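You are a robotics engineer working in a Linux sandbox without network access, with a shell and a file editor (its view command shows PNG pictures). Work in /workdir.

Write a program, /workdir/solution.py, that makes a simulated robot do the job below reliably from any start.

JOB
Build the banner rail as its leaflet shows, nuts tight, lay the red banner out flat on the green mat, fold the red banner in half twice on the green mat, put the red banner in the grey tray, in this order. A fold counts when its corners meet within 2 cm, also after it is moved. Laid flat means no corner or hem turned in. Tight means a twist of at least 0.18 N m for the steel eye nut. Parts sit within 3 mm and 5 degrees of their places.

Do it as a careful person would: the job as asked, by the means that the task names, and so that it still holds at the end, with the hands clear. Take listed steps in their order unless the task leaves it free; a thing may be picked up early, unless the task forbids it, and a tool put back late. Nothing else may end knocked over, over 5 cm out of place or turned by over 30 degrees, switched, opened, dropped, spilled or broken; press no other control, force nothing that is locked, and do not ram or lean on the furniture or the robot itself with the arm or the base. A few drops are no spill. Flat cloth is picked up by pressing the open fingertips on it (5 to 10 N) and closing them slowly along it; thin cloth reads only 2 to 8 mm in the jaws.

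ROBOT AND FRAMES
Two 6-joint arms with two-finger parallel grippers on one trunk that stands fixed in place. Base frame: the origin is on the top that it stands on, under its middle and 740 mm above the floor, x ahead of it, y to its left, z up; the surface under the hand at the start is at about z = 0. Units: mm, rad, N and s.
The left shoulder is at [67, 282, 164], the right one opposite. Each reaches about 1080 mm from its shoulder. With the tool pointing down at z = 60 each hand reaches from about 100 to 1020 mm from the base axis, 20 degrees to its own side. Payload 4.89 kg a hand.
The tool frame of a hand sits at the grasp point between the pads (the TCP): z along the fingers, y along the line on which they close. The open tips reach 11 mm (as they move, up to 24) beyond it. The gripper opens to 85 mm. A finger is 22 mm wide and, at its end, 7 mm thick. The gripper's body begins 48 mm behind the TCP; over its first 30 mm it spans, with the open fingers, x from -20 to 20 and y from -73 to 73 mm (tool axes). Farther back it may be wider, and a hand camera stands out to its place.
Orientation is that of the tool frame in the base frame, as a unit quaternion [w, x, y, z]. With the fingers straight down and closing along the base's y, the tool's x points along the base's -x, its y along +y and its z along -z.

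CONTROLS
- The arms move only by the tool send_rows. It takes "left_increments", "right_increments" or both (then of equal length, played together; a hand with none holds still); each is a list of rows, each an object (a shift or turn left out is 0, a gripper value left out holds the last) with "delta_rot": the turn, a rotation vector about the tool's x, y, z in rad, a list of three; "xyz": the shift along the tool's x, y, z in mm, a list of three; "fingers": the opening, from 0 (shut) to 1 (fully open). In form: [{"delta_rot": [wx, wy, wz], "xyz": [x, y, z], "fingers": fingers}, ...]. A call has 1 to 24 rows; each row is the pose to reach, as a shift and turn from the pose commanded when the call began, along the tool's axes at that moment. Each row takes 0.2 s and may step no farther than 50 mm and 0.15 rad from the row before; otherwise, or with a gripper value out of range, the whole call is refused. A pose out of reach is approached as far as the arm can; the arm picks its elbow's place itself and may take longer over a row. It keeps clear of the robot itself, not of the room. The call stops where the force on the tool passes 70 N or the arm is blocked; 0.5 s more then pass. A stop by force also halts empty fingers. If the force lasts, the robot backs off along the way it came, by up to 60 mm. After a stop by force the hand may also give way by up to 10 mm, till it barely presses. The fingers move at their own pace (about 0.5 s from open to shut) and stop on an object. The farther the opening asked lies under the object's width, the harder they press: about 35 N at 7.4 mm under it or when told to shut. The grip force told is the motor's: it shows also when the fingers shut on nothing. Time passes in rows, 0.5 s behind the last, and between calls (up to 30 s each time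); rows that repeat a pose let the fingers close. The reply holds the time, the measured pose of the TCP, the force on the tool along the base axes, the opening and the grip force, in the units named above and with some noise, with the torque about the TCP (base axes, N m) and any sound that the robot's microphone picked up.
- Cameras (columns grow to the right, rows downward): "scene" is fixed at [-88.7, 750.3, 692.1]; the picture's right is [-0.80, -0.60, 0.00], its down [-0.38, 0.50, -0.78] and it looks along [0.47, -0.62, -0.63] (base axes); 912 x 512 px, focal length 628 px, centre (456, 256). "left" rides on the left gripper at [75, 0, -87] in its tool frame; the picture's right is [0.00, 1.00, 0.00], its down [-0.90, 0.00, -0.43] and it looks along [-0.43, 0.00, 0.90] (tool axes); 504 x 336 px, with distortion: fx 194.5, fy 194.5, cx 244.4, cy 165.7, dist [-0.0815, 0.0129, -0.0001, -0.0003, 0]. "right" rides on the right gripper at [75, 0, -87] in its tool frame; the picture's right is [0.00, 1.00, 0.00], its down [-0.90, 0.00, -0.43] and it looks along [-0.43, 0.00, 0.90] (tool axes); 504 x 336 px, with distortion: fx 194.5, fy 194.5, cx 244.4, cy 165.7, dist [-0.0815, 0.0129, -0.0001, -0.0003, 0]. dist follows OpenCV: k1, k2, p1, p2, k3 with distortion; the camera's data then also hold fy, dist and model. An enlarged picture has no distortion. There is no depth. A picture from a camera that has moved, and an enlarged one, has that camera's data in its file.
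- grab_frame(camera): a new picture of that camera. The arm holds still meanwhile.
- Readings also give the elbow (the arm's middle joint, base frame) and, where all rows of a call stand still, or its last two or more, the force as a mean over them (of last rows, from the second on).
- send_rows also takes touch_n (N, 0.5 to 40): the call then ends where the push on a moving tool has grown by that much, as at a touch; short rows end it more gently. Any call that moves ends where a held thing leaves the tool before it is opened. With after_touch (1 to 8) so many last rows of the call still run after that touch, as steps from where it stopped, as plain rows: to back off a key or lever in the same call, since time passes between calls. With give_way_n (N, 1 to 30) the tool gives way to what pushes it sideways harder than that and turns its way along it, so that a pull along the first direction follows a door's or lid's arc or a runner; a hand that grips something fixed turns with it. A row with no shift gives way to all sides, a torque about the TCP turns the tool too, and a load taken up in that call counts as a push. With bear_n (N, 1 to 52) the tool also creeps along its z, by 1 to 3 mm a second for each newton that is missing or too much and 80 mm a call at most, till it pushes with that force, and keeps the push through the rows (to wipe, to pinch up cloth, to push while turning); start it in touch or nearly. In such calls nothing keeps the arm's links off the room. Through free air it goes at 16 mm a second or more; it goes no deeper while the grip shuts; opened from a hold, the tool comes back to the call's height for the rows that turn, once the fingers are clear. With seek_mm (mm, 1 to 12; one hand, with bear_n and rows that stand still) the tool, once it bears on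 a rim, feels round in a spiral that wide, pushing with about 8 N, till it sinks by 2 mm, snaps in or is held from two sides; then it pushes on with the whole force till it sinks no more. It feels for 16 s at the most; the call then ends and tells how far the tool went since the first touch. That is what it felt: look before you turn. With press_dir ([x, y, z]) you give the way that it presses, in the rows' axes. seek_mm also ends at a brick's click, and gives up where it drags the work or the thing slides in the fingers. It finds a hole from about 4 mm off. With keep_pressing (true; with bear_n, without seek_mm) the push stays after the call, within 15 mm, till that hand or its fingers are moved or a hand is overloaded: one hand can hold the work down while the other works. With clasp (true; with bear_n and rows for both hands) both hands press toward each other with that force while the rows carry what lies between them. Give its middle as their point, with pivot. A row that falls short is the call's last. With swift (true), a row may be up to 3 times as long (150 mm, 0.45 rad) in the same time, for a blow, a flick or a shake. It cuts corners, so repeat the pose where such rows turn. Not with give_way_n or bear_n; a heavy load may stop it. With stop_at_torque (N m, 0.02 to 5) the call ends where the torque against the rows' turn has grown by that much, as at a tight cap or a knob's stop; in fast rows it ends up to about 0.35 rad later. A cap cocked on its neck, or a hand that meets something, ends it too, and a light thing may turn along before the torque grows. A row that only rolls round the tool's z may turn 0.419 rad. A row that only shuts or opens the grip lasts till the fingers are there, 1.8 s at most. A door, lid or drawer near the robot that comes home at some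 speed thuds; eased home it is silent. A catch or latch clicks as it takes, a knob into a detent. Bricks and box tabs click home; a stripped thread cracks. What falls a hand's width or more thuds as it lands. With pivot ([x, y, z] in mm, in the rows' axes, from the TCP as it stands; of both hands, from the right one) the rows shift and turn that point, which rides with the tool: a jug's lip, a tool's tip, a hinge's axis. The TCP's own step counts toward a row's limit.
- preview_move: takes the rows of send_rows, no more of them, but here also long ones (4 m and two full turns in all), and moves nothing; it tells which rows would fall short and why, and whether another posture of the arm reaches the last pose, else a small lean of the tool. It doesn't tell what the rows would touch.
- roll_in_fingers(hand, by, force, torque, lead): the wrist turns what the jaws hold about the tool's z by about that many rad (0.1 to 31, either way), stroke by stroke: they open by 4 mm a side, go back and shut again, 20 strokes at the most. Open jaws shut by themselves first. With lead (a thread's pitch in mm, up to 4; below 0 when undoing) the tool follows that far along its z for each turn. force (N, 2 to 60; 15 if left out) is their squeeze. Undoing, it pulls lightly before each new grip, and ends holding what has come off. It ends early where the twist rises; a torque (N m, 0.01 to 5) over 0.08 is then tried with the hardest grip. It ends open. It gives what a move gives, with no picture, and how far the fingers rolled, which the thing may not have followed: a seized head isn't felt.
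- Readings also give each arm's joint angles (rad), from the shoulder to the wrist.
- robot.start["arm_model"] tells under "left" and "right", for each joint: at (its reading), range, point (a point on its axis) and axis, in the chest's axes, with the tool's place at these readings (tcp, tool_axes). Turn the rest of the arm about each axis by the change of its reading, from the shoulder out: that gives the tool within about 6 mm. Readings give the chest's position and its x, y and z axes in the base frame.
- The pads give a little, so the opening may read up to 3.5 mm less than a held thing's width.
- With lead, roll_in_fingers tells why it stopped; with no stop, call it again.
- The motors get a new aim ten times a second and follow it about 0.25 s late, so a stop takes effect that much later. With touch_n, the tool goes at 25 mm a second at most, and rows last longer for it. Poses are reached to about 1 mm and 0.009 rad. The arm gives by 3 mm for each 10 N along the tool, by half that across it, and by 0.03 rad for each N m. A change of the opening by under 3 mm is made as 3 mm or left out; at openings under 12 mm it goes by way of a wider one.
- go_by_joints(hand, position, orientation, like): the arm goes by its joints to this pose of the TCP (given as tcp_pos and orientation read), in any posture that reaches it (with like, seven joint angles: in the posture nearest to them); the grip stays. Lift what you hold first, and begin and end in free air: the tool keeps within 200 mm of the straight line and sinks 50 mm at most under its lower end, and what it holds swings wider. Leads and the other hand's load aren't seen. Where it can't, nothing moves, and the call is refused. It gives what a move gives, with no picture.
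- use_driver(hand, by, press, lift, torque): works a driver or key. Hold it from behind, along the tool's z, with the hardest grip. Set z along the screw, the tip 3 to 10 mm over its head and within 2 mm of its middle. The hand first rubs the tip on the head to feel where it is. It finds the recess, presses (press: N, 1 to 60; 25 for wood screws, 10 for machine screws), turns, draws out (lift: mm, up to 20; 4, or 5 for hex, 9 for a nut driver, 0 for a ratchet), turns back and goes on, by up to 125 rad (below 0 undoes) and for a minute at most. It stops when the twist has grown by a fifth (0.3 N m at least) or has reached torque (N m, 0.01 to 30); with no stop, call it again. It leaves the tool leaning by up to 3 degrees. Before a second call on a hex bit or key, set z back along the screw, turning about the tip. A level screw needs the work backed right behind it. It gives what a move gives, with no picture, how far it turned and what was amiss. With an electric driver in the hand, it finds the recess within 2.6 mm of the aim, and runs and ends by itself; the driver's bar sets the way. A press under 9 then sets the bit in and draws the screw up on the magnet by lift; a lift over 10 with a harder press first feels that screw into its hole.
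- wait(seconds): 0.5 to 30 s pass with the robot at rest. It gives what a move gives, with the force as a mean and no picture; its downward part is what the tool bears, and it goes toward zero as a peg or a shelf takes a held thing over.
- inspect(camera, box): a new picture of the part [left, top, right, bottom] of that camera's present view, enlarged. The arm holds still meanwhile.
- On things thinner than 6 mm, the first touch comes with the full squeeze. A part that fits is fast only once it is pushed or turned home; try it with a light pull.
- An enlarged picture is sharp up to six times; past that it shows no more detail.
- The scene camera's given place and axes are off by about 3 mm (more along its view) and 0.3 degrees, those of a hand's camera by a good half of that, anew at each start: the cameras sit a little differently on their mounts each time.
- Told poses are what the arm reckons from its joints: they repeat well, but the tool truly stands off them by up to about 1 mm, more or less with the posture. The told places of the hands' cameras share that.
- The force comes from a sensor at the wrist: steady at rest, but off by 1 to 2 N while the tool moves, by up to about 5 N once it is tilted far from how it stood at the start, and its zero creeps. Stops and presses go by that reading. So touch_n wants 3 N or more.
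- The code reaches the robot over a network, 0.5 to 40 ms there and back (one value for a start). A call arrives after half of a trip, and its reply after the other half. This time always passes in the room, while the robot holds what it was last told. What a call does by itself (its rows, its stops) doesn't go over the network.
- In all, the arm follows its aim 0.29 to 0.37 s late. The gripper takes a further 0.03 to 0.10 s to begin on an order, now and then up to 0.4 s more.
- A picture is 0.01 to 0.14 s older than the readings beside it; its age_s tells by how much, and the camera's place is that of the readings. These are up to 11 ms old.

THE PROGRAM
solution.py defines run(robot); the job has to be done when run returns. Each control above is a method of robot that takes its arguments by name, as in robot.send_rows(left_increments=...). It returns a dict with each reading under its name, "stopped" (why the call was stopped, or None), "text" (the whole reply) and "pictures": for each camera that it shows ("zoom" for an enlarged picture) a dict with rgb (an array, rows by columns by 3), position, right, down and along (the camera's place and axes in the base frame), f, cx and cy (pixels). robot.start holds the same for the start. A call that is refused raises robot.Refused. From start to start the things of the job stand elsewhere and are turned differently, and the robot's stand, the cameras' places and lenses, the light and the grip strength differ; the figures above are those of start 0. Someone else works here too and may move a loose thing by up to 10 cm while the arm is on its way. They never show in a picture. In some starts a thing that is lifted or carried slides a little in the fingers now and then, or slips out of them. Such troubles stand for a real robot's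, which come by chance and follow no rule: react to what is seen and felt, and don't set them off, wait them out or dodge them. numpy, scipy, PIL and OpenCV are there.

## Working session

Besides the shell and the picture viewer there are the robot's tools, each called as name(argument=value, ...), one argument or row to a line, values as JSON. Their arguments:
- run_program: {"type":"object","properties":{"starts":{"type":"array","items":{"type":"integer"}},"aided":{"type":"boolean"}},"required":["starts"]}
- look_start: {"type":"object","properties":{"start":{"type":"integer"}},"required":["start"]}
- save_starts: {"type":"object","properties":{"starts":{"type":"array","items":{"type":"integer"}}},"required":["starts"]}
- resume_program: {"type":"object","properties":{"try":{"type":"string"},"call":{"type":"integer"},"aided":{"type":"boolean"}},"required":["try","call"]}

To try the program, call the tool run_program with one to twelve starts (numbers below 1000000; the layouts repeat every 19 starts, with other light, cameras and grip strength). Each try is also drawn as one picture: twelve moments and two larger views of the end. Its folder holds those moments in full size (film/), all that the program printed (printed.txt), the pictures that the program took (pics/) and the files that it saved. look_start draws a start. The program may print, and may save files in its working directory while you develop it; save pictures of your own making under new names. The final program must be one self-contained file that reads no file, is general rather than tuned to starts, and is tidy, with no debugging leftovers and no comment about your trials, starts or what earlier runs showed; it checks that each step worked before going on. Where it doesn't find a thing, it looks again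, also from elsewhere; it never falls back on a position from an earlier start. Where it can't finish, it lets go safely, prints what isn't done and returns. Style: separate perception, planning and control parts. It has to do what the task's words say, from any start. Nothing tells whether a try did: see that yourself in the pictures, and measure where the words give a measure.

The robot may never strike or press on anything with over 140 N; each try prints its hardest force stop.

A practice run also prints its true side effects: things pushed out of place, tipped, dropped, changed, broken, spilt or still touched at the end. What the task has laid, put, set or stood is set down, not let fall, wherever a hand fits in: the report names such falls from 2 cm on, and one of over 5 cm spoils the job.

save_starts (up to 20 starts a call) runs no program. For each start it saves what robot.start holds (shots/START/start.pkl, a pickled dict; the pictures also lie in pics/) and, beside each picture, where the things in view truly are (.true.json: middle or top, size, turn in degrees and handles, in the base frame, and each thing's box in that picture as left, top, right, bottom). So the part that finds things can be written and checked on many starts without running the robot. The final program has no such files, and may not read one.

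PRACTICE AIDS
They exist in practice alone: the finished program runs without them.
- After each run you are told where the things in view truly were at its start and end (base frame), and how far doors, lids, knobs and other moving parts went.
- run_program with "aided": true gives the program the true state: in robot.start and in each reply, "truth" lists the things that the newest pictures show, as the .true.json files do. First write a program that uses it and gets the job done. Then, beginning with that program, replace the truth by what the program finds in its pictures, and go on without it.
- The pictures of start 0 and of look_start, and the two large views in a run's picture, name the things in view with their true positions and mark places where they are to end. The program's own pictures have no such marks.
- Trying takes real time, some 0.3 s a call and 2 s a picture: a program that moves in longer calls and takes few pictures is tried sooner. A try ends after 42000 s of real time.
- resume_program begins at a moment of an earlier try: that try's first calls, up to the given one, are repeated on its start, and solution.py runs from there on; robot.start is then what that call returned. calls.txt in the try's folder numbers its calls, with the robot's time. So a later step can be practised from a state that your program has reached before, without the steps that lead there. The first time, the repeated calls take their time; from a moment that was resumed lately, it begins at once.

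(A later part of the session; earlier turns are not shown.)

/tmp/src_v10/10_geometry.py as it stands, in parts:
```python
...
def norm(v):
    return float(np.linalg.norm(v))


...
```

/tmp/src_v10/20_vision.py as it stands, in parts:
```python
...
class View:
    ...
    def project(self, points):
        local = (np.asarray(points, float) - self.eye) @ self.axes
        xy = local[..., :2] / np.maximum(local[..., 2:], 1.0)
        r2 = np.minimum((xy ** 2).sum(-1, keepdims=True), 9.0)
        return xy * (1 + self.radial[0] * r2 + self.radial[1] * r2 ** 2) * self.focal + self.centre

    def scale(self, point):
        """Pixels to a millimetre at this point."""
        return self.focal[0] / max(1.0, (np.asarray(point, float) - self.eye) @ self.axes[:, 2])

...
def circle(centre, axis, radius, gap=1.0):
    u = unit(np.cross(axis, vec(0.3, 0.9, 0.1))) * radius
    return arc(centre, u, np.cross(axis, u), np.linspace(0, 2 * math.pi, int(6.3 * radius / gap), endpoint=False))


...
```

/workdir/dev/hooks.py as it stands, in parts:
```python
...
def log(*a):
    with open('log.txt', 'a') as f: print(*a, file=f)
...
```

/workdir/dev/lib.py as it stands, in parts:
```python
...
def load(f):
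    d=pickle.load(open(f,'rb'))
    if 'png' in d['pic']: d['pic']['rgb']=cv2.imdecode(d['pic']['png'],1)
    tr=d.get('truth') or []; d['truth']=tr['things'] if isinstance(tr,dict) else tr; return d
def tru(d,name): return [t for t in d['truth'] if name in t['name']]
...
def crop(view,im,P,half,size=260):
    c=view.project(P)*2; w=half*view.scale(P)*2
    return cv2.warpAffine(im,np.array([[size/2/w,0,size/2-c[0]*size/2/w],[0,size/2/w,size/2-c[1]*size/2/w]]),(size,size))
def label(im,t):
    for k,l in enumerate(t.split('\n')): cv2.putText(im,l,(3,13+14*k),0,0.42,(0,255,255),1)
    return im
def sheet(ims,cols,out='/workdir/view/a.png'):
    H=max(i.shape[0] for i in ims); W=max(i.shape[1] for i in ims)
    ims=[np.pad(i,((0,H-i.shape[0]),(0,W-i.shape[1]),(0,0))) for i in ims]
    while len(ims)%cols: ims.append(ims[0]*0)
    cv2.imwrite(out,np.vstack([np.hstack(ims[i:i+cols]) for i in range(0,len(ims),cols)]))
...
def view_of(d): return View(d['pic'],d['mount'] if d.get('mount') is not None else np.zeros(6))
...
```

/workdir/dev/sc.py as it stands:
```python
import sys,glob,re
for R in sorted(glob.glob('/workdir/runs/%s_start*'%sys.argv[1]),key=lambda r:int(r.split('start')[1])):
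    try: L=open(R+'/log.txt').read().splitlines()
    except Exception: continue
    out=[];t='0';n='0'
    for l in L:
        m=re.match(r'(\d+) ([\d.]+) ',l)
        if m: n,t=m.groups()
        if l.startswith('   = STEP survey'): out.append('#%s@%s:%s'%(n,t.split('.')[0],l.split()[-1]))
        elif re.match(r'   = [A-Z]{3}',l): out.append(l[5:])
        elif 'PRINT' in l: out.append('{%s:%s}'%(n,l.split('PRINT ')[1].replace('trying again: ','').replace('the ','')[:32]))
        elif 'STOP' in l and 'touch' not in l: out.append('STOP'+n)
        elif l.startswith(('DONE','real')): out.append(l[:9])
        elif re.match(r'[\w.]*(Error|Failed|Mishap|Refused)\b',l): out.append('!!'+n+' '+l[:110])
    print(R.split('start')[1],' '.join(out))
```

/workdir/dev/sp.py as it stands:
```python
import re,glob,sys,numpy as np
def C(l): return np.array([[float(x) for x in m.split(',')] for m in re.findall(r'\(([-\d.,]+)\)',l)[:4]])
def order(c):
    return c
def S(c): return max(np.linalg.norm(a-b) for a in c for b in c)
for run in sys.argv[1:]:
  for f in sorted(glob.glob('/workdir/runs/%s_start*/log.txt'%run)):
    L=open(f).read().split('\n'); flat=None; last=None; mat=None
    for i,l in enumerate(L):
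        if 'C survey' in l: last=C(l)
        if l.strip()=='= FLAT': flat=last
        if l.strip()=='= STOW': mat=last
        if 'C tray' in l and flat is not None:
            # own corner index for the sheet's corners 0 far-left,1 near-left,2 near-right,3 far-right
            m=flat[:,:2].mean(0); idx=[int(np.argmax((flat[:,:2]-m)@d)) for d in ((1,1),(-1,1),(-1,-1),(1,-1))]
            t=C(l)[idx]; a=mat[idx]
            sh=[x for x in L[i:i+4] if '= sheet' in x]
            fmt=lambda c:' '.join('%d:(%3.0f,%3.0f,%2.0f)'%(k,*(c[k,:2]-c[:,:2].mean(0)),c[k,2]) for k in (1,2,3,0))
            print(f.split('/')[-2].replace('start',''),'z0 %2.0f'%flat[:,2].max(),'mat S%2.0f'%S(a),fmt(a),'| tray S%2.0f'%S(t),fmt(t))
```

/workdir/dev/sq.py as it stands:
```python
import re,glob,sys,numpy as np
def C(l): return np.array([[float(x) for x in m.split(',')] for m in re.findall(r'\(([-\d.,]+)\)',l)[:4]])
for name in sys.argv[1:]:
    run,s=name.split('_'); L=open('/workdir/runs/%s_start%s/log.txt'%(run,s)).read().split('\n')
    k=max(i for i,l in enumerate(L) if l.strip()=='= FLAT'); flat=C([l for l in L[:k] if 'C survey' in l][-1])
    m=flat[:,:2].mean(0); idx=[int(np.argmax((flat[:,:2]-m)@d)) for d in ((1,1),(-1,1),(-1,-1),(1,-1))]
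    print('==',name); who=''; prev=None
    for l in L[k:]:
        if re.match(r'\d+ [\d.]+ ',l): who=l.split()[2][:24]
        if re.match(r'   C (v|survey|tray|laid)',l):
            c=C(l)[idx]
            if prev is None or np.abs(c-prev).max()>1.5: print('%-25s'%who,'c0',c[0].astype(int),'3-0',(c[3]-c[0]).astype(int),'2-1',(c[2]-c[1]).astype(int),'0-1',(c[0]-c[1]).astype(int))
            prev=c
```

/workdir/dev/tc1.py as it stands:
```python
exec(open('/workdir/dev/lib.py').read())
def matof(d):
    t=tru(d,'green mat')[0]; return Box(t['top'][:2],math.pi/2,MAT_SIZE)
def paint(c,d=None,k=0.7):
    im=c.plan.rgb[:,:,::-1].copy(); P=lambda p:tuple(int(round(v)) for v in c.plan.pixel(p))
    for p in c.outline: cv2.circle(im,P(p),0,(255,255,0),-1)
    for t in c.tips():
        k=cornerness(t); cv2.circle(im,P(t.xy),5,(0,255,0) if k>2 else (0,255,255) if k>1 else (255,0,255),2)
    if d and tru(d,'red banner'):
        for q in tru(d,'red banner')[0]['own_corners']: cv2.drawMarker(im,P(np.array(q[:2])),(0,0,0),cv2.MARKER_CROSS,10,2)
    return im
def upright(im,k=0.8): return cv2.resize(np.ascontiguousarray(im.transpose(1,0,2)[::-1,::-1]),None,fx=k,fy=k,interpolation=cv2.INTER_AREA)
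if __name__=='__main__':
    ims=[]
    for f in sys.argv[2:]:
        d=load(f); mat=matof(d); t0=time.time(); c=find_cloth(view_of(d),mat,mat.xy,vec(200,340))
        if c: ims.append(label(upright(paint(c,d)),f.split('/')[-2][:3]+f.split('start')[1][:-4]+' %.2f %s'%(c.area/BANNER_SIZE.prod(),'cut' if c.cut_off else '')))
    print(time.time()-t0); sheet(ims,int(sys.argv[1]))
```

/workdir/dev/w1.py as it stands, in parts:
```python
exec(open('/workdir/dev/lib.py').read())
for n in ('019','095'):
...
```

```bash
cd /workdir; python dev/sc.py 074 | sed 's/STOP[0-9]* //g'; python dev/sp.py 074 | uniq
```

```text
342 VAR0 #5@3:0.23/o0.24 COR OPP NXT0 #40@60:0.99/o0.97 WIP #51@76:1.00/o0.97 STR #58@85:1.02/o1.00 FLAT FOLD2 #84@130:0.27/S13 STOW WID4.5 END/S15 STOWED1 DONE real 618.
343 VAR1 #5@3:0.24/o0.23 COR OPP NXT0 #40@62:1.00/o0.99 WIP #51@80:1.01/o0.99 STR #58@89:1.03/o0.99 FLAT FOLD2 #84@137:0.27/S16 STOW WID6.1 END/S10 STOWED1 DONE real 693.
344 VAR2 #5@4:0.21/o0.21 COR OPP NONXT #35@51:0.46/o0.45 COR OPP NXT0 #70@112:0.63/o0.64 HEM+1 #84@135:0.91/o0.88 COR OPP NXT0 #119@196:0.98/o0.95 WIP #130@213:0.98/o0.96 STR #137@221:1.02/o0.99 SCR #148@239:1.02/o1.00 PLA #155@248:1.02/o1.00 FLAT FOLD2 #181@301:0.27/S15 STOW WID43.5 !!197 SystemError: dev time limit real 1099
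345 VAR0 #5@3:0.25/o0.25 COR OPP NXT0 #40@65:0.94/o0.91 HEM+1 #52@86:0.92/o0.89 HEM-1 #65@109:0.98/o0.94 WIP #76@126:1.00/o0.97 STR #83@135:1.00/o0.96 STR #90@145:1.01/o0.98 FLAT {105:first fold is not even} #112@182:0.41/P60 COR OPP NXT0 #147@241:0.97/o0.93 WIP #158@259:1.03/o0.97 PLA #165@267:1.03/o0.99 STR #172@276:1.03/o0.98 SCR #186@294:1.03/o1.00 PLA #196@305:1.03/o1.00 PLA #206@316:1.03/o1.00 !!215 SystemError: dev time limit real 963.
346 VAR1 #5@3:0.32/o0.33 COR OPP NXT0 #40@62:0.98/o0.97 WIP #51@81:0.99/o0.98 PLA #58@90:0.98/o0.97 HEM+1 #71@113:0.99/o0.98 WIP #82@131:1.01/o0.99 STR #89@139:1.01/o1.00 SCR #103@157:1.00/o1.00 PLA #110@166:1.02/o1.00 PLA #117@174:1.01/o1.00 FLAT FOLD2 #143@223:0.27/S22 STOW WID4.9 END/S19 STOWED1 DONE real 793.
347 VAR2 #5@3:0.21/o0.21 COR OPP NONXT #43@64:0.52/o0.52 COR OPP NXT0 #81@130:0.89/o0.89 COR OPP NXT0 #116@192:0.94/o0.95 HEM+1 #129@215:0.95/o0.95 WIP #140@234:0.95/o0.95 STR #147@243:0.99/o1.00 FLAT FOLD2 #173@295:0.26/S20 STOW WID4.5 !!189 SystemError: dev time limit real 1192
348 VAR0 #5@3:0.23/o0.23 COR OPP NXT0 #40@64:1.02/o1.00 WIP #51@82:1.02/o1.00 FLAT FOLD2 #77@131:0.27/S12 STOW WID5.2 END/S9 STOWED1 DONE real 670.
349 VAR1 #5@5:0.22/o0.23 COR OPP NXT0 #40@63:0.50/o0.51 COR OPP NONXT #68@111:0.61/o0.59 COR OPP NXT0 #103@170:0.98/o0.96 WIP #114@186:0.98/o0.97 STR #121@195:1.01/o0.99 FLAT FOLD2 #147@246:0.26/S14 STOW WID4.3 END/S15 STOWED0 #170@290:0.23/S15 COR OPP !!193 SystemError: dev time limit real 1174
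350 VAR2 #8@5:0.24/o0.25 COR OPP NXT0 #43@64:0.96/o0.95 WIP #54@81:0.96/o0.95 STR #61@89:0.99/o0.99 SCR #72@107:1.01/o1.00 FLAT FOLD2 #98@155:0.27/S13 STOW WID4.3 END/S17 STOWED1 DONE real 702.
351 VAR0 #5@3:0.22/o0.22 {14:fingers did not get banner} #18@20:0.23/o0.23 COR OPP NONXT #45@65:0.57/o0.57 COR OPP NONXT #75@112:0.61/o0.58 COR OPP NXT0 #120@184:0.98/o0.96 WIP #131@200:0.99/o0.97 STR #138@209:1.02/o0.98 FLAT FOLD2 #164@260:0.27/S13 STOW WID4.5 END/S21 STOWED1 DONE real 1043
352 VAR1 #5@3:0.21/o0.22 COR OPP NONXT #36@50:0.62/o0.60 COR OPP NONXT #64@98:0.64/o0.61 HEM-1 #77@120:0.99/o0.97 WIP #88@137:0.99/o0.97 STR #95@146:1.02/o0.99 FLAT {110:first fold is not even} #117@178:0.45/P11 COR OPP NONXT #145@224:0.60/o0.59 COR OPP NXT0 #182@285:0.88/o0.86 COR OPP !!211 SystemError: dev time limit real 1134
353 VAR2 #5@4:0.21/o0.21 COR OPP NONXT #32@49:0.62/o0.59 COR OPP NXT0 #67@108:0.92/o0.89 COR OPP NXT0 #102@168:0.96/o0.93 HEM+1 #115@191:0.95/o0.92 WIP #126@210:0.97/o0.94 STR #133@219:1.02/o1.00 EAR HEM+1 #151@243:0.96/o0.93 WIP #162@261:0.97/o0.93 STR #170@272:1.00/o0.97 PLA #177@281:1.00/o0.96 STR #184@290:1.03/o0.98 STR #191@298:1.03/o0.98 FLAT FOLD2 !!208 SystemError: dev time limit real 989.
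074_342 z0 11 mat S13 1:(  2, -1, 4) 2:( -0, -1, 7) 3:( -5,  6, 7) 0:(  4, -3, 9) | tray S15 1:( -3, -6, 5) 2:(  5,  2, 8) 3:( -7, -2, 8) 0:(  4,  6,10)
074_343 z0  4 mat S16 1:(  2,  0, 4) 2:( -2, -1, 6) 3:( -5,  7,10) 0:(  4, -6,11) | tray S10 1:(  1, -1, 5) 2:(  1, -2, 7) 3:( -5, -2,13) 0:(  2,  4,12)
074_346 z0  6 mat S22 1:(  0, -0, 6) 2:(  0, -2, 8) 3:( -7, 10,17) 0:(  6, -8,13) | tray S19 1:(  3, -1, 9) 2:(  4,  1,10) 3:( -9, -7,20) 0:(  3,  7,15)
074_348 z0  4 mat S12 1:(  4,  1, 4) 2:( -2,  1, 6) 3:( -4,  3, 6) 0:(  3, -6, 9) | tray S 9 1:(  0,  2, 5) 2:( -0, -2, 7) 3:( -4, -2, 8) 0:(  4,  4,10)
074_349 z0  7 mat S14 1:(  4, -0, 4) 2:( -2,  1, 4) 3:( -6,  5,12) 0:(  4, -5,11) | tray S15 1:(  1,  8, 5) 2:(  2, -2, 5) 3:( -3, -5,12) 0:(  1, -0,13)
074_350 z0  6 mat S13 1:(  1, -2, 7) 2:( -1,  2, 8) 3:( -4,  4, 9) 0:(  5, -4, 9) | tray S17 1:( -0, -3, 8) 2:( -0, -4,10) 3:( -4, -3,11) 0:(  5, 11,11)
074_351 z0  6 mat S13 1:( -2, -1, 4) 2:( -2, -1, 9) 3:( -4,  5,12) 0:(  8, -2,12) | tray S21 1:( -0, -8, 5) 2:(  2, -3, 8) 3:( -4,  1,16) 0:(  2, 11,13)
```

```bash
cd /workdir; python dev/sq.py 074_351 074_350 074_342 | cut -c1-140
```

```text
== 074_351
come_over<come_down       c0 [526 165   6] 3-0 [   3 -428   -2] 2-1 [   2 -437    0] 0-1 [275  -3   0]
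press<pinch               c0 [525 146   7] 3-0 [   4 -388   -3] 2-1 [   2 -392    0] 0-1 [275   0   1]
rise<pinch                c0 [525 145   6] 3-0 [   4 -384   -2] 2-1 [   3 -390    0] 0-1 [275  -1   0]
carry<first_fold          c0 [ 473 -286   23] 3-0 [-3 -5  3] 2-1 [ -3 -12   4] 0-1 [271   6  -1]
carry<first_fold          c0 [ 526 -177    4] 3-0 [ 1 -4  1] 2-1 [-1 -2  3] 0-1 [275   1   0]
carry<second_fold         c0 [ 530 -168    7] 3-0 [0 0 2] 2-1 [-1 -2  3] 0-1 [276  10   3]
clamp<second_fold         c0 [ 531 -167    5] 3-0 [-1 -1  2] 2-1 [-1 -2  3] 0-1 [276  11   1]
carry<second_fold         c0 [ 404 -174  136] 3-0 [-14  -1   4] 2-1 [-1 -2  3] 0-1 [146   4 132]
carry<second_fold         c0 [ 264 -176   24] 3-0 [-7  3 -3] 2-1 [-1 -2  3] 0-1 [ 8  2 20]
draw_off<second_fold      c0 [ 241 -173   12] 3-0 [-11   8   0] 2-1 [-1  0  4] 0-1 [ 9 -1  8]
raise_fold<stow           c0 [ 243 -174   10] 3-0 [-10   8   1] 2-1 [-1  0  4] 0-1 [ 9 -2  6]
clamp<stow                c0 [ 229 -158   24] 3-0 [ -9   6 -11] 2-1 [-1 -3  6] 0-1 [11 -6 20]
clamp<stow                c0 [ 232 -165   18] 3-0 [-9  9 -7] 2-1 [-1 -2  3] 0-1 [11 -8 14]
carry<stow                c0 [292  16 293] 3-0 [-12   2  -9] 2-1 [ 2 12  7] 0-1 [18 11 14]
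stow<step                 c0 [ 319 -573  295] 3-0 [-6 -9 -8] 2-1 [-3  4 10] 0-1 [ 2 17 15]
carry<stow                c0 [ 491 -569   44] 3-0 [ -6 -10  -6] 2-1 [-12   1  12] 0-1 [-7 14 16]
stow<step                 c0 [ 514 -567   13] 3-0 [ -5 -10   3] 2-1 [3 5 3] 0-1 [ 2 19  8]
== 074_350
come_over<come_down       c0 [480 127   4] 3-0 [   2 -431    2] 2-1 [   4 -429    0] 0-1 [275   4   0]
press<pinch               c0 [482 108   4] 3-0 [  -2 -393    2] 2-1 [   1 -389    0] 0-1 [276   4   0]
rise<pinch                c0 [482 107   4] 3-0 [  -2 -389    2] 2-1 [   2 -388    0] 0-1 [276   3   0]
carry<first_fold          c0 [ 451 -272   23] 3-0 [ -2 -27   3] 2-1 [-8 -2  4] 0-1 [267  27  -5]
carry<first_fold          c0 [ 481 -175    4] 3-0 [-6 -1  3] 2-1 [-3  2  1] 0-1 [276  -1  -5]
carry<second_fold         c0 [ 484 -167    6] 3-0 [-6  0  5] 2-1 [-3  3  0] 0-1 [276   7  -4]
carry<second_fold         c0 [ 358 -173  142] 3-0 [-17   2  -2] 2-1 [-3  3  1] 0-1 [148   1 132]
carry<second_fold         c0 [ 210 -176   21] 3-0 [-4  8 -8] 2-1 [-3  2  1] 0-1 [ 0 -2 13]
draw_off<second_fold      c0 [ 207 -173    9] 3-0 [-9  9  0] 2-1 [-2  3  1] 0-1 [ 4 -3  2]
raise_fold<stow           c0 [ 208 -175    9] 3-0 [-9 10 -1] 2-1 [-3  3  1] 0-1 [ 4 -4  2]
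clamp<stow                c0 [ 192 -163   17] 3-0 [-10  15  -6] 2-1 [-3  3  0] 0-1 [  6 -10   7]
clamp<stow                c0 [ 193 -164   17] 3-0 [-8 12 -8] 2-1 [-4  3  0] 0-1 [ 5 -9 10]
carry<stow                c0 [235  24 296] 3-0 [-11   1 -12] 2-1 [-3  2  1] 0-1 [ 9  3 13]
stow<step                 c0 [ 326 -628  295] 3-0 [  0  -9 -10] 2-1 [-2 -4  0] 0-1 [-3  6 11]
carry<stow                c0 [ 494 -617   46] 3-0 [-5 -7 -8] 2-1 [-4 -2  3] 0-1 [ 1  6 12]
stow<step                 c0 [ 523 -609   11] 3-0 [ -9 -14   0] 2-1 [ 0 -1  2] 0-1 [ 5 14  3]
== 074_342
come_over<come_down       c0 [529 168   4] 3-0 [  -1 -427    7] 2-1 [   3 -437    3] 0-1 [276  -2   0]
press<pinch               c0 [530 149   4] 3-0 [  -3 -389    7] 2-1 [   1 -393    4] 0-1 [277   1   0]
rise<pinch                c0 [529 148   4] 3-0 [  -2 -388    7] 2-1 [   1 -391    4] 0-1 [276   2   0]
carry<first_fold          c0 [ 478 -286   23] 3-0 [ -6 -26   4] 2-1 [-4 -9  6] 0-1 [275   4   1]
carry<first_fold          c0 [ 529 -179    4] 3-0 [-5  0  8] 2-1 [-2  0  4] 0-1 [277   2   0]
carry<second_fold         c0 [ 531 -173   11] 3-0 [-7 -2  5] 2-1 [-2  0  4] 0-1 [276   8   7]
clamp<second_fold         c0 [ 533 -171   11] 3-0 [-10  -3   5] 2-1 [-1  0  5] 0-1 [268  13   7]
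carry<second_fold         c0 [ 390 -180  144] 3-0 [-24  12  -3] 2-1 [ 0 -1  5] 0-1 [126   3 140]
carry<second_fold         c0 [ 266 -184   29] 3-0 [ -9   9 -15] 2-1 [ 0 -1  5] 0-1 [ 3 -1 25]
draw_off<second_fold      c0 [ 258 -181    9] 3-0 [-9  9 -2] 2-1 [-2  0  3] 0-1 [ 2 -2  5]
raise_fold<stow           c0 [ 256 -181    9] 3-0 [-8  9 -2] 2-1 [-2 -1  2] 0-1 [ 1 -3  5]
clamp<stow                c0 [ 246 -174   18] 3-0 [-7  9 -9] 2-1 [ 3 -4  7] 0-1 [ 6 -7 14]
clamp<stow                c0 [ 247 -176   19] 3-0 [-7 10 -9] 2-1 [ 1 -2  8] 0-1 [ 3 -6 13]
carry<stow                c0 [291  13 297] 3-0 [-10   0 -11] 2-1 [4 2 7] 0-1 [ 9  4 10]
stow<step                 c0 [ 252 -587  298] 3-0 [ -2  -7 -10] 2-1 [0 6 7] 0-1 [-2  8 11]
carry<stow                c0 [ 419 -626   49] 3-0 [ -4  -7 -10] 2-1 [-3  6  9] 0-1 [-4  7 13]
stow<step                 c0 [ 450 -627   10] 3-0 [-11  -9  -2] 2-1 [8 7 3] 0-1 [ 7 12  5]
```

```bash
cd /workdir && python dev/sq.py 074_343 074_346 074_348 074_349 064_330 064_331 064_333 064_335 064_338 064_339 | grep -E "==|stow|draw_off<second" | cut -c1-140
```

```text
== 074_343
draw_off<second_fold      c0 [ 250 -168   11] 3-0 [-8 13  0] 2-1 [-4 -1  2] 0-1 [ 2 -6  7]
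raise_fold<stow           c0 [ 253 -168   10] 3-0 [-9 13  0] 2-1 [-4  0  2] 0-1 [ 2 -6  6]
clamp<stow                c0 [ 237 -156   19] 3-0 [-3 13 -4] 2-1 [-5  0  2] 0-1 [-2 -5 10]
clamp<stow                c0 [ 237 -156   16] 3-0 [-3 13 -4] 2-1 [-3 -2  2] 0-1 [-2 -6  6]
carry<stow                c0 [281  27 291] 3-0 [ -3   8 -13] 2-1 [-2  0 -2] 0-1 [ 1 11  6]
stow<step                 c0 [ 316 -590  292] 3-0 [-11  -2 -13] 2-1 [-3 -3  0] 0-1 [-9  2 10]
carry<stow                c0 [ 490 -597   43] 3-0 [-17   6  -6] 2-1 [-2 -3  0] 0-1 [-6  1 11]
stow<step                 c0 [ 514 -596   12] 3-0 [-7 -6  1] 2-1 [ 0 -1  2] 0-1 [1 5 7]
== 074_346
draw_off<second_fold      c0 [ 210 -147   13] 3-0 [-13  17   4] 2-1 [ 0 -1  2] 0-1 [ 6 -7  7]
raise_fold<stow           c0 [ 205 -148   12] 3-0 [-14  17   4] 2-1 [0 0 2] 0-1 [ 6 -6  7]
clamp<stow                c0 [ 189 -137   22] 3-0 [-10  16  -4] 2-1 [-2 -1  2] 0-1 [ 1 -4 11]
clamp<stow                c0 [ 191 -137   27] 3-0 [-10  14  -7] 2-1 [ 1 -2  3] 0-1 [ 3 -5 12]
carry<stow                c0 [232  54 301] 3-0 [-12   5 -14] 2-1 [1 0 5] 0-1 [ 7  5 11]
stow<step                 c0 [ 303 -686  299] 3-0 [ -5  -9 -15] 2-1 [0 0 6] 0-1 [-6  1 14]
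carry<stow                c0 [ 465 -645   53] 3-0 [ -7 -11 -13] 2-1 [1 2 5] 0-1 [-3  4 13]
stow<step                 c0 [ 495 -635   15] 3-0 [-12 -14   5] 2-1 [1 2 1] 0-1 [0 8 6]
== 074_348
draw_off<second_fold      c0 [ 245 -181    9] 3-0 [-7  9 -3] 2-1 [-6  0  2] 0-1 [-1 -7  5]
raise_fold<stow           c0 [ 249 -185    9] 3-0 [-7 10 -3] 2-1 [-6 -1  2] 0-1 [-1 -8  5]
clamp<stow                c0 [ 231 -172   22] 3-0 [ -2   8 -10] 2-1 [-8 -1  2] 0-1 [-9 -7 11]
clamp<stow                c0 [ 234 -175   21] 3-0 [-3  7 -9] 2-1 [-6 -1  0] 0-1 [-5 -8 10]
carry<stow                c0 [279  18 299] 3-0 [-6 -4 -9] 2-1 [-5  0  1] 0-1 [ 0  8 12]
stow<step                 c0 [ 245 -525  300] 3-0 [  1  -6 -10] 2-1 [-2 -7  2] 0-1 [-4 -2 14]
carry<stow                c0 [ 407 -558   51] 3-0 [  0  -6 -10] 2-1 [-2 -7  2] 0-1 [-3 -1 14]
stow<step                 c0 [ 435 -560   10] 3-0 [-7 -6 -2] 2-1 [-1 -4  2] 0-1 [3 2 5]
== 074_349
draw_off<second_fold      c0 [ 266 -175   11] 3-0 [-10  10   0] 2-1 [-6  1  0] 0-1 [ 1 -5  7]
raise_fold<stow           c0 [ 266 -177   10] 3-0 [-10  10   1] 2-1 [-6  1  0] 0-1 [ 0 -5  6]
clamp<stow                c0 [ 251 -169   19] 3-0 [-2  8 -5] 2-1 [-12  -1  -4] 0-1 [-15  -3   6]
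clamp<stow                c0 [ 253 -170   21] 3-0 [-2  6 -8] 2-1 [-12  -1  -5] 0-1 [-12  -5   2]
carry<stow                c0 [283  24 298] 3-0 [-4 -2 -8] 2-1 [-12   0  -1] 0-1 [-10   3   4]
stow<step                 c0 [ 328 -576  298] 3-0 [ 0 -2 -8] 2-1 [ -1 -13   0] 0-1 [ -2 -14   5]
carry<stow                c0 [ 498 -574   49] 3-0 [-1 -2 -9] 2-1 [  0 -13  -1] 0-1 [ -1 -14   5]
stow<step                 c0 [ 527 -565   13] 3-0 [-4 -5 -1] 2-1 [  1 -10   0] 0-1 [ 0 -8  8]
== 064_330
draw_off<second_fold      c0 [ 225 -181   10] 3-0 [-15  12  -2] 2-1 [0 2 3] 0-1 [13 -3  5]
clamp<stow                c0 [ 213 -171   20] 3-0 [-13  13  -9] 2-1 [-1  2  4] 0-1 [12 -4 13]
clamp<stow                c0 [ 215 -172   20] 3-0 [-14  11 -10] 2-1 [-1  2  5] 0-1 [13 -4 16]
carry<stow                c0 [252  18 294] 3-0 [-15  -1 -11] 2-1 [1 2 0] 0-1 [18  5  8]
stow<step                 c0 [ 334 -570  295] 3-0 [ -3 -16 -10] 2-1 [-4 -1  0] 0-1 [-8 15  8]
carry<stow                c0 [ 500 -565   45] 3-0 [ -6 -15  -9] 2-1 [-4 -2  1] 0-1 [-6 14 11]
stow<step                 c0 [ 525 -562   11] 3-0 [ -5 -15  -2] 2-1 [0 1 2] 0-1 [-1 14  5]
== 064_331
draw_off<second_fold      c0 [ 205 -181   12] 3-0 [-8 11 -8] 2-1 [-1  1  2] 0-1 [ 1 -4  8]
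raise_fold<stow           c0 [ 212 -183   13] 3-0 [-8 11 -9] 2-1 [-2  0  2] 0-1 [ 0 -4  9]
clamp<stow                c0 [ 196 -173   25] 3-0 [ -1   6 -14] 2-1 [-3  0  2] 0-1 [-6 -2 12]
clamp<stow                c0 [ 200 -176   25] 3-0 [ -4   7 -10] 2-1 [-2 -1  1] 0-1 [-3 -5  8]
carry<stow                c0 [245  16 302] 3-0 [ -7  -1 -10] 2-1 [-2  8  2] 0-1 [-1 10  9]
stow<step                 c0 [ 327 -620  303] 3-0 [  0  -5 -10] 2-1 [-2 -1  1] 0-1 [-3 -2  9]
carry<stow                c0 [ 496 -608   54] 3-0 [ -2  -5 -11] 2-1 [-1 -2  2] 0-1 [-1 -2 11]
stow<step                 c0 [ 523 -603   14] 3-0 [-7 -8 -8] 2-1 [ 0 -1  2] 0-1 [0 2 9]
== 064_333
draw_off<second_fold      c0 [ 230 -179   11] 3-0 [-11  12  -3] 2-1 [-3 -2  2] 0-1 [ 5 -9  6]
raise_fold<stow           c0 [ 232 -179   11] 3-0 [-11  12  -3] 2-1 [-3 -2  2] 0-1 [ 6 -9  6]
clamp<stow                c0 [ 211 -153   14] 3-0 [-9 19 -4] 2-1 [-2 -4  2] 0-1 [  8 -23   9]
clamp<stow                c0 [ 213 -155   12] 3-0 [-10  17  -2] 2-1 [-2 -4  2] 0-1 [  9 -22   5]
carry<stow                c0 [278  24 280] 3-0 [-19  -2 -18] 2-1 [ 0 -2  8] 0-1 [21 29 27]
stow<step                 c0 [ 252 -607  283] 3-0 [  0 -18 -20] 2-1 [-6 -6  9] 0-1 [-27  14  37]
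carry<stow                c0 [ 427 -630   31] 3-0 [ -8 -12 -13] 2-1 [-7 -9 -6] 0-1 [-9  5 12]
stow<step                 c0 [ 446 -627   19] 3-0 [-14 -16  -8] 2-1 [-5 -2  1] 0-1 [ 5 16 10]
== 064_335
draw_off<second_fold      c0 [ 258 -183    9] 3-0 [-10   8  -2] 2-1 [-1  0  2] 0-1 [ 6 -8  5]
raise_fold<stow           c0 [ 260 -184    9] 3-0 [-10   8  -2] 2-1 [-1  0  2] 0-1 [ 6 -8  5]
clamp<stow                c0 [ 235 -159   20] 3-0 [ -8  15 -11] 2-1 [-1 -2  2] 0-1 [  6 -16  16]
clamp<stow                c0 [ 241 -163   17] 3-0 [-8 14 -1] 2-1 [-1 -2  2] 0-1 [  9 -14  13]
carry<stow                c0 [275  21 285] 3-0 [-11  -3 -18] 2-1 [ 3  2 -3] 0-1 [16  7 15]
stow<step                 c0 [ 338 -652  286] 3-0 [  4 -10 -17] 2-1 [-8  2  0] 0-1 [-14  13  14]
carry<stow                c0 [ 502 -633   41] 3-0 [  7 -12 -18] 2-1 [-14  -5  11] 0-1 [-27   7  26]
stow<step                 c0 [ 534 -633   14] 3-0 [ -8 -11  -3] 2-1 [0 5 6] 0-1 [ 2 15  9]
== 064_338
draw_off<second_fold      c0 [ 250 -184   10] 3-0 [-9 11 -3] 2-1 [-3  0  2] 0-1 [ 3 -8  6]
raise_fold<stow           c0 [ 258 -187    9] 3-0 [-9 12 -3] 2-1 [-3 -1  2] 0-1 [ 3 -9  5]
clamp<stow                c0 [ 242 -175   24] 3-0 [ -4   8 -12] 2-1 [-3 -2  6] 0-1 [ 0 -7 18]
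clamp<stow                c0 [ 246 -179   27] 3-0 [ -4   9 -10] 2-1 [-2 -4  6] 0-1 [  1 -10  16]
carry<stow                c0 [291  16 305] 3-0 [ -6  -2 -11] 2-1 [2 3 7] 0-1 [ 7  6 16]
stow<step                 c0 [ 423 -592  308] 3-0 [  1  -7 -13] 2-1 [-4 -2  7] 0-1 [-6  3 18]
carry<stow                c0 [ 590 -555   56] 3-0 [ -1  -8 -12] 2-1 [-2 -2  8] 0-1 [-2  4 18]
stow<step                 c0 [ 617 -546   11] 3-0 [ -5 -11  -3] 2-1 [3 0 2] 0-1 [3 9 6]
== 064_339
draw_off<second_fold      c0 [ 255 -179    9] 3-0 [-9  9 -3] 2-1 [ 1 -1  1] 0-1 [ 6 -4  5]
clamp<stow                c0 [ 242 -171   18] 3-0 [-3  6 -8] 2-1 [-1 -1  7] 0-1 [ 0 -2 14]
clamp<stow                c0 [ 244 -173   19] 3-0 [-3  6 -6] 2-1 [-2 -1  7] 0-1 [ 0 -3 12]
carry<stow                c0 [289  15 296] 3-0 [-5 -1 -3] 2-1 [1 9 5] 0-1 [ 4 11  6]
stow<step                 c0 [ 401 -603  295] 3-0 [ 1 -5 -5] 2-1 [-6  3  7] 0-1 [-8  3  8]
carry<stow                c0 [ 570 -608   46] 3-0 [ 0 -5 -6] 2-1 [-8  1  8] 0-1 [-10   1  11]
stow<step                 c0 [ 596 -605   12] 3-0 [-4 -7 -5] 2-1 [2 2 1] 0-1 [-1  7  7]
```

```bash
cd /workdir && ls runs/074_start351 | tail -22; cat dev/pk.py; cat dev/pv.py
```

```text
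029_find_raised_corner.pkl
030_find_raised_corner.pkl
031_find_raised_corner.pkl
032_find_raised_corner.pkl
033_expect_unmoved.pkl
034_find_flap.pkl
035_find_near_corner.pkl
036_survey.pkl
037_find_tray.pkl
038_expect_unmoved.pkl
039_stow.pkl
040_survey.pkl
calls.txt
film
film.png
log.txt
pics
printed.txt
solution.py
x_172_arch_right.png
x_173_under_right.png
x_175_clamped_right.png
import sys,cv2,numpy as np,glob,os,pickle
def sheet(files,cols=3,scale=1.0,out='/workdir/view/a.png'):
    ims=[]
    for f in files:
        if f.endswith('.pkl'):
            d=pickle.load(open(f,'rb')); im=(cv2.imdecode(d['pic']['png'],1) if 'png' in d['pic'] else d['pic']['rgb'])[:,:,::-1].copy()
        else: im=cv2.imread(f)
        im=cv2.resize(im,(int(504*scale),int(504*scale*im.shape[0]/im.shape[1])),interpolation=cv2.INTER_AREA if scale<=1 else cv2.INTER_CUBIC)
        tag=[p for p in f.split('/') if 'start' in p]
        cv2.putText(im,(tag[0].split('start')[1] if tag else '')+' '+os.path.basename(f)[:-4],(4,14),0,0.45,(0,255,255),1)
        ims.append(im)
    H=max(i.shape[0] for i in ims)
    ims=[np.pad(i,((0,H-i.shape[0]),(0,0),(0,0))) for i in ims]
    while len(ims)%cols: ims.append(ims[0]*0)
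    cv2.imwrite(out,np.vstack([np.hstack(ims[i:i+cols]) for i in range(0,len(ims),cols)]))
if __name__=='__main__':
    sheet(sys.argv[3:],int(sys.argv[1]),float(sys.argv[2]))
"""pv.py RUN COLS PITCH start:pic ... : plan views round the cloth with true corners"""
exec(open('/workdir/dev/tc1.py').read().split("if __name__")[0])
ims=[]
for a in sys.argv[4:]:
    s,n=a.split(':'); R='/workdir/runs/%s_start%s'%(sys.argv[1],s); d=load(glob.glob(R+'/%03d_*.pkl'%int(n))[0])
    b=tru(d,'red banner'); T=np.array(b[0]['own_corners']) if b else np.zeros((0,3)); c=np.array(b[0]['centre'][:2]) if b else np.array(d['state']['right_tcp_pos'][:2])
    H=float(os.environ.get('H',165)); p=Plan(view_of(d),c,H,float(os.environ.get('Z',6)),float(sys.argv[3])); im=p.rgb[:,:,::-1].copy(); P=lambda q:tuple(int(round(v)) for v in p.pixel(q))
    if os.environ.get('E'):
        g=np.log(p.rgb.astype(np.float32).sum(2)+10); m=np.median(g[hue(p.rgb)>0.3]); im=np.repeat(np.clip(128+(g-m)*float(os.environ['E']),0,255).astype(np.uint8)[...,None],3,2)
    for k,t in enumerate(T): cv2.drawMarker(im,P(t[:2]),[(0,0,0),(255,0,0),(0,255,255),(255,255,255)][k],cv2.MARKER_CROSS,7,1)
    ims.append(label(upright(im,1),a))
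sheet(ims,int(sys.argv[2]))
```

```bash
cd /workdir && cat > dev/tz.py <<'EOF'
"""tz.py RUN... : tray corner crops with true corners (top first)"""
exec(open('/workdir/dev/lib.py').read())
import re
ims=[]
for run in sys.argv[1:]:
  for R in sorted(glob.glob('/workdir/runs/%s_start*'%run)):
    L=open(R+'/log.txt').read().split('\n')
    for i,l in enumerate(L):
        if 'C tray' in l:
            name=[x for x in L[:i] if '  pic ' in x][-1].split()[-1]
            d=load(R+'/'+name+'.pkl'); T=np.array(tru(d,'red banner')[0]['own_corners']); v=view_of(d)
            S=max(norm(a-b) for a in T for b in T)
            im=cv2.resize(v.rgb[:,:,::-1],None,fx=2,fy=2,interpolation=cv2.INTER_CUBIC)
            P=T.mean(0); a=crop(v,im,P+(-15,15,0),50,250); 
            c=v.project(P+(-15,15,0))*2; w=50*v.scale(P+(-15,15,0))*2
            b=a.copy()
            for t in T:
                q=(v.project(t)*2+0.5-c)*250/2/w+125
                cv2.circle(b,tuple(int(round(x)) for x in q),2,(0,255,255),-1)
            ims.append(label(b,'%s S%.0f'%(R.split('/')[-1].replace('start',''),S)))
sheet(ims,6)
EOF
python dev/tz.py 064 074
```

```text
(no output)
```

View /workdir/view/a.png

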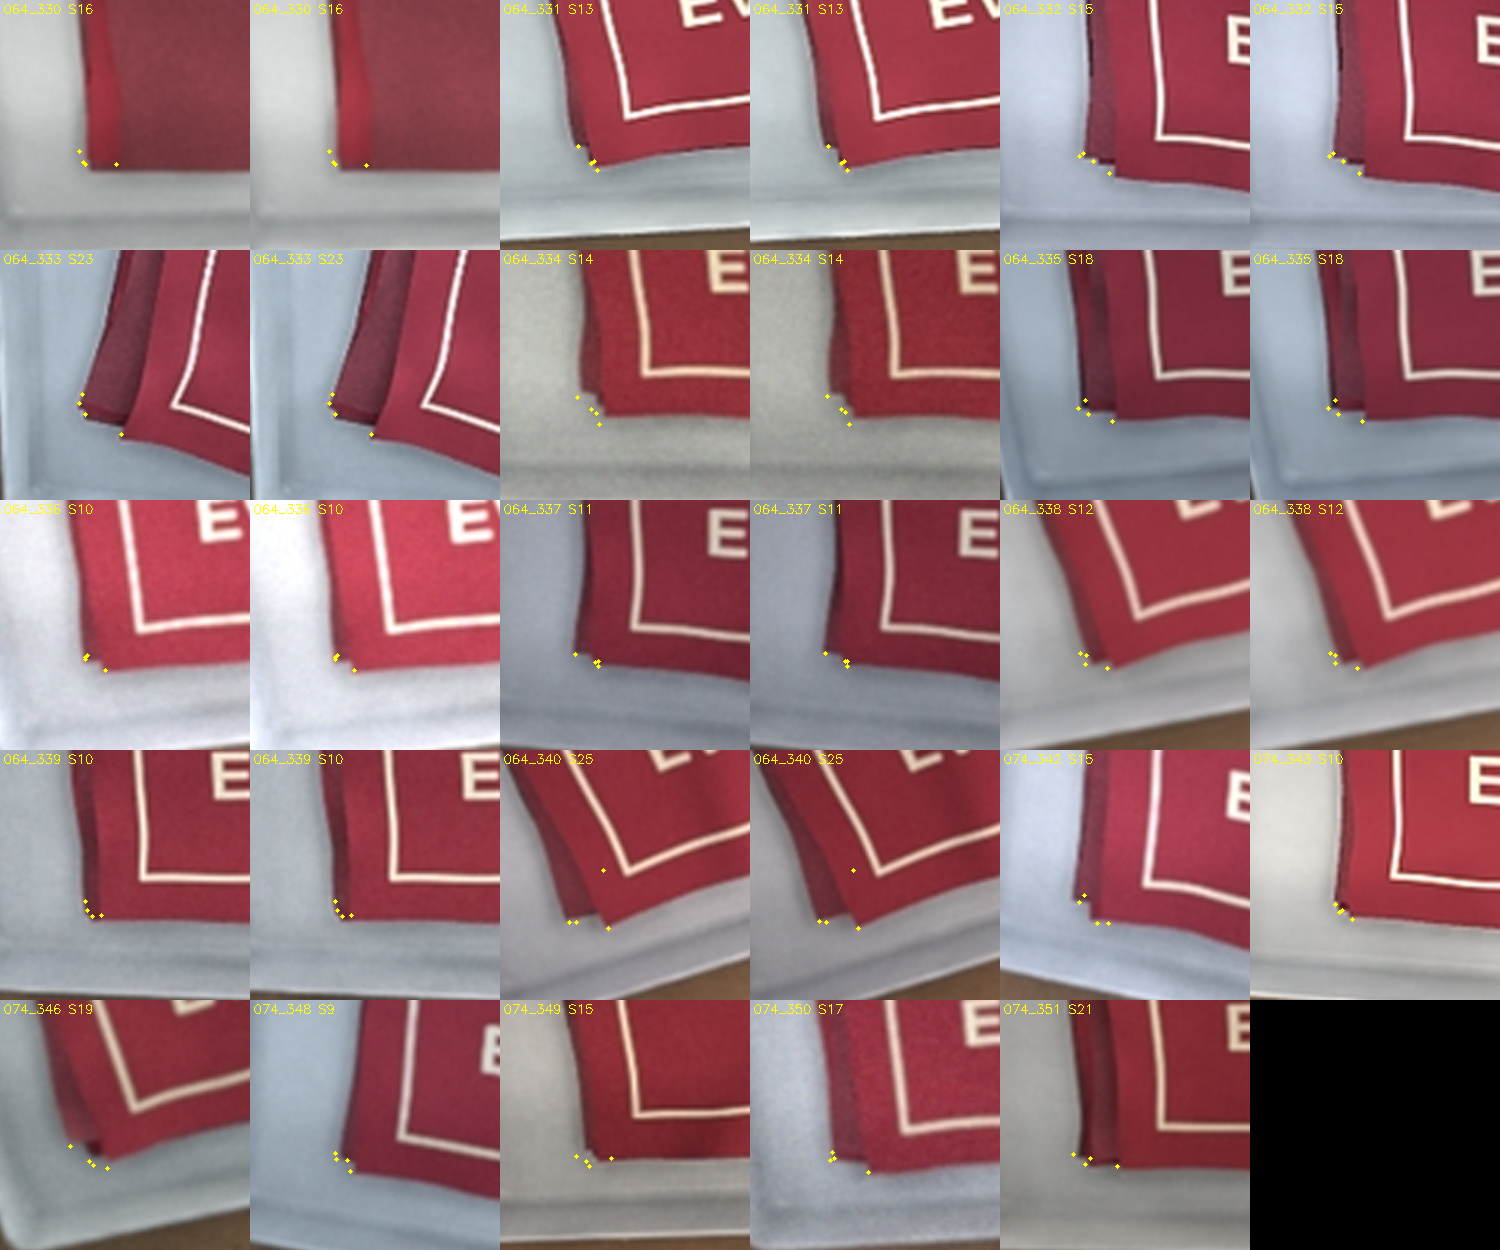

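```bash
cd /workdir && cat dev/ulib.py dev/u0.py; grep -n "STEP survey" -B3 runs/074_start343/log.txt | tail -12 | cut -c1-200; head -3 runs/074_start343/log.txt | cut -c1-200; grep -n "^mat" runs/074_start343/log.txt; cat src/52_eyes.py
```

```text
def zoomat(eyes,hand,p,r,tag):
    v=eyes.spot(hand,np.array(p,float),r); cv2.imwrite('x_%03d_%s.png'%(CALLN[0],tag),v.rgb[...,::-1])
def setup(robot):
    arms=Arms(robot); eyes=Eyes(arms); scene=Scene(); variants(robot)
    arms.travel({'left':(vec(400,400,330),tool(0)),'right':OVERVIEW},330)
    view=eyes.whole('right'); scene.mat=mat=find_mat([view]); scene.leaflet=arms.leaflet=find_leaflet(view,mat)
    scene.tray=find_tray(view,beside(mat),vec(260,200)); log('mat',show(mat),'tray',show(scene.tray))
    scene.rail=Box(on_mat(mat,0,335),0,RAIL_SIZE)
    return arms,eyes,scene,BannerJob(arms,eyes,scene)

def hang(job,sheet,pinches):
    self=job.folder; mat=job.scene.mat
    slant, left = (1 if sheet.front else -1), np.clip(mat.local(vec(mat.xy[0], 20))[0], 30, 220)
    return on_mat(mat, -30 * slant, left - 275), on_mat(mat, 20 * slant, left)
LIMIT[0]=5000
def hung(robot,mxy=(372,-100)):
    arms=Arms(robot); scene=Scene(); scene.mat=mat=Box(mxy,math.pi/2,MAT_SIZE)
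    job=BannerJob(arms,None,scene); tips={h:job.fingers.tips(h) for h in HANDS}
    mid=(tips['left']+tips['right'])[:2]/2; gap=norm(tips['left']-tips['right'])
    pinches=[Pinch(h,mid+vec(SIDE[h]*gap/2,0),vec(0,1),0,tool(0,0.1*SIDE[h]),50,0) for h in HANDS]
    return arms,scene,job,pinches,mid
def lay1(job,pinches,start,end,course=None,step=30):
    self=job.folder
    stages = [self.held_at(pinches, start + unit(end - start) * ahead, height, tilt)
              for (ahead, height), tilt in zip(course or descent(HALF_HANG, norm(end - start)), (0.35, 0.35, 0.35, 0.6))]
    job.fingers.carry(stages+[self.held_at(pinches, end, 12, 0.6)], step=step); logc('laid')
    c=corners(); return max(norm(c[0]-c[3]),norm(c[1]-c[2]))>17
def watch(arms,n):
    for k in range(n):
        arms.call('wait',seconds=0.5); arms.call('grab_frame',camera='right'); logc('t%.2f'%arms.state['time_s'])
MXY=(372,-100); SL=1
E1=((288,28),(310,12))
VARS=[('a',35,((0,211),(40,199),(80,184)),0.35,0,30),
('b',35,((0,210),(30,199),(65,184)),0.35,0,30),
('c',35,((0,214),(45,196),(85,178)),0.35,0,30),
('d',35,((0,214),(30,196),(70,176)),0.35,0,30),
('e',35,((0,222),(60,198),(100,180)),0.35,0,30),
('afull',35,((0,211),(44,198),(90,181))+E1,0.35,0,30),
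('afull',35,((0,211),(44,198),(90,181))+E1,0.35,0,30),
('efull',35,((0,222),(60,198),(100,180))+E1,0.35,0,30),
]
79-   C survey (517,174,4) (249,154,4) (256,-267,4) (527,-262,4) open 0.99 top 11.0
80:   = STEP survey area 1.01/o0.99
--
89-58 89.6 look_over<survey  l(403.8,341.1,280.6) F(-1.0,-0.8,0.6) T0.00 j-0.17 w44.0 r(351.6,-99.8,369.6) F(-0.7,-0.1,-0.1) T0.00 j0.52 w44.0 
90-59   pic 014_survey
91-   C survey (517,177,4) (245,165,4) (254,-268,4) (527,-259,4) open 0.99 top 8.0
92:   = STEP survey area 1.03/o0.99
--
144-84 137.3 look_over<survey  l(404.0,340.5,280.7) F(-0.6,-1.3,0.2) T-0.02 j-0.17 w44.5 r(350.9,-98.2,369.6) F(-0.1,0.1,-0.5) T0.00 j0.53 w44.5 
145-85   pic 022_survey
146-   C survey (250,-168,11) (248,-162,4) (244,-163,6) (241,-155,10) open 0.27 top 23.0
147:   = STEP survey area 0.27/S16
1   pic 001___init__
2   pic 002___init__
   = VAR1
6:mat [box (371.0,-99.4) 89.6 (560.0,340.0)] tray [box (383.9,-534.2) -6.4 (322.0,222.0)]

# ======================================================================================
# Control: looking round
# ======================================================================================

class Eyes:
    """Takes pictures with the hand cameras."""

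    def __init__(self, arms):
        self.arms = arms
        self.mount = {hand: np.zeros(6) for hand in HANDS}
        self.sample = {hand: (self.whole(hand), arms.position(hand), arms.axes(hand)) for hand in HANDS}

    def whole(self, hand):
        return View(self.arms.call("grab_frame", camera=hand)["pictures"][hand], self.mount[hand])

    def pixels_of(self, hand, points):
        """Where points lie in the hand camera's present view."""
        view, position, axes = self.sample[hand]
        return view.project((points - self.arms.position(hand)) @ self.arms.axes(hand) @ axes.T + position)

    def enlarge(self, hand, points):
        pixels = self.pixels_of(hand, np.array(points, float))
        size = np.array(self.sample[hand][0].rgb.shape[1::-1])
        low = np.clip(pixels.min(0), 0, size - 40)
        high = np.clip(pixels.max(0), low + 30, size)
        picture = self.arms.call("inspect", camera=hand, box=[*low.tolist(), *high.tolist()])["pictures"]["zoom"]
        return View(picture, self.mount[hand])

    def area(self, hand, centre, half, z=0.0):
        return self.enlarge(hand, [at_height(centre + half * vec(i, j), z) for i in (-1, 1) for j in (-1, 1)])

    def spot(self, hand, point, radius):
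        return self.enlarge(hand, circle(point, UP, radius, radius / 2)[:, :3])


PART_RADII = {"flat spacer": 9.0, "tipped spacer": 11.0, "lying nut": 20.0, "standing nut": 15.0}


class Scene:
    """What has been seen on the table; posts are the tops of mounted nuts, missed the grasps that failed."""

    def __init__(self):
        self.mat = self.rail = self.strip = self.leaflet = self.tray = self.overview = None
        self.parts, self.studs, self.posts, self.missed = [], [], [], []

    def floor_at(self, xy):
        return MAT_TOP if self.mat.outside(xy) < 0 else 0.0

    def covered(self):
        """The ground that the rail in its cradle and the loose strip take up."""
        boxes = [Box(self.rail.xy, self.rail.angle, RAIL_SIZE + (16, 16))] if self.rail else []
        return boxes + ([Box(self.strip.xy, self.strip.angle, STRIP_SIZE)] if self.strip else [])

    def hand_room(self, position, axes, opening):
        """How far a hand that stands on the table stays from the leaflet, the finished rail and the tray's rim."""
        body, tips = (position + points @ axes.T for points in (HAND_CORNERS, fingertip_corners(opening + 16)))
        gaps = [leaflet_clearance(self.leaflet, position, axes), body[:, 2].min() - MAT_TOP]
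        if self.rail:
            cradle = self.covered()[0]
            gaps += [np.maximum(cradle.outside(body), body[:, 2] - 85).min(), cradle.outside(tips).min()]
        if self.tray:
            gaps += [np.maximum(self.tray.outside(body), body[:, 2] - TRAY_RIM).min() - 4,
                     max(self.tray.outside(tips).min(), -self.tray.outside(tips).max() - 4)]
        return min(gaps)

    def ground_room(self, points):
        """How far points on the table lie from what stands round the mat."""
        boxes = self.covered() + [box for box in (self.leaflet, self.tray) if box]
        return np.min([box.outside(points) for box in boxes], 0)

    def rail_is_clear_of(self, part):
        return self.rail is None or self.rail.outside(part.xy) > 0

    def room_at(self, points, wanted):
        """How far the points are from all things but the wanted one."""
        gaps = [box.outside(points).min() for box in self.covered() if norm(box.xy - wanted.xy) > 10]
        gaps += [np.linalg.norm(points[:, :2] - part.xy, axis=1).min() - PART_RADII[part.kind]
                 for part in self.parts if norm(part.xy - wanted.xy) > 15]
        return min(gaps, default=100.0)

    def forget(self, xy):
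        self.parts = [part for part in self.parts if norm(part.xy - xy) > 22]

    def note(self, part):
        self.forget(part.xy)
        self.parts.append(part)

    def free_spot(self, size):
        """A bare box on the mat, as near to the rail as can be; its long side lies across the mat."""
        plan = Plan(self.overview, self.mat.xy, MAT_SIZE / 2, MAT_TOP, 3.0, self.mat.angle)
        taken = plan.xy[morph(plan.colours()[0] > 0.2, cv2.MORPH_OPEN, 1)]
        taken = np.vstack([taken.reshape(-1, 2)] + [part.xy for part in self.parts])
        spots = []
        for along in np.arange(-220, 221, 20):
            for side in (0, 40, -40, 80, -80) if size[0] < 150 else (0,):
                box = Box(self.mat.point(along, side), self.mat.angle - math.pi / 2, size)
                room = min([30.0, *box.outside(taken)])
                reach = min(reach_margin(hand, at_height(box.xy, 30), TOOL_DOWN) for hand in HANDS)
                spots.append((norm(box.xy - self.rail.xy) - 20 * room - 5 * min(reach, 40), box))
        return min(spots, key=lambda spot: spot[0])[1]
```

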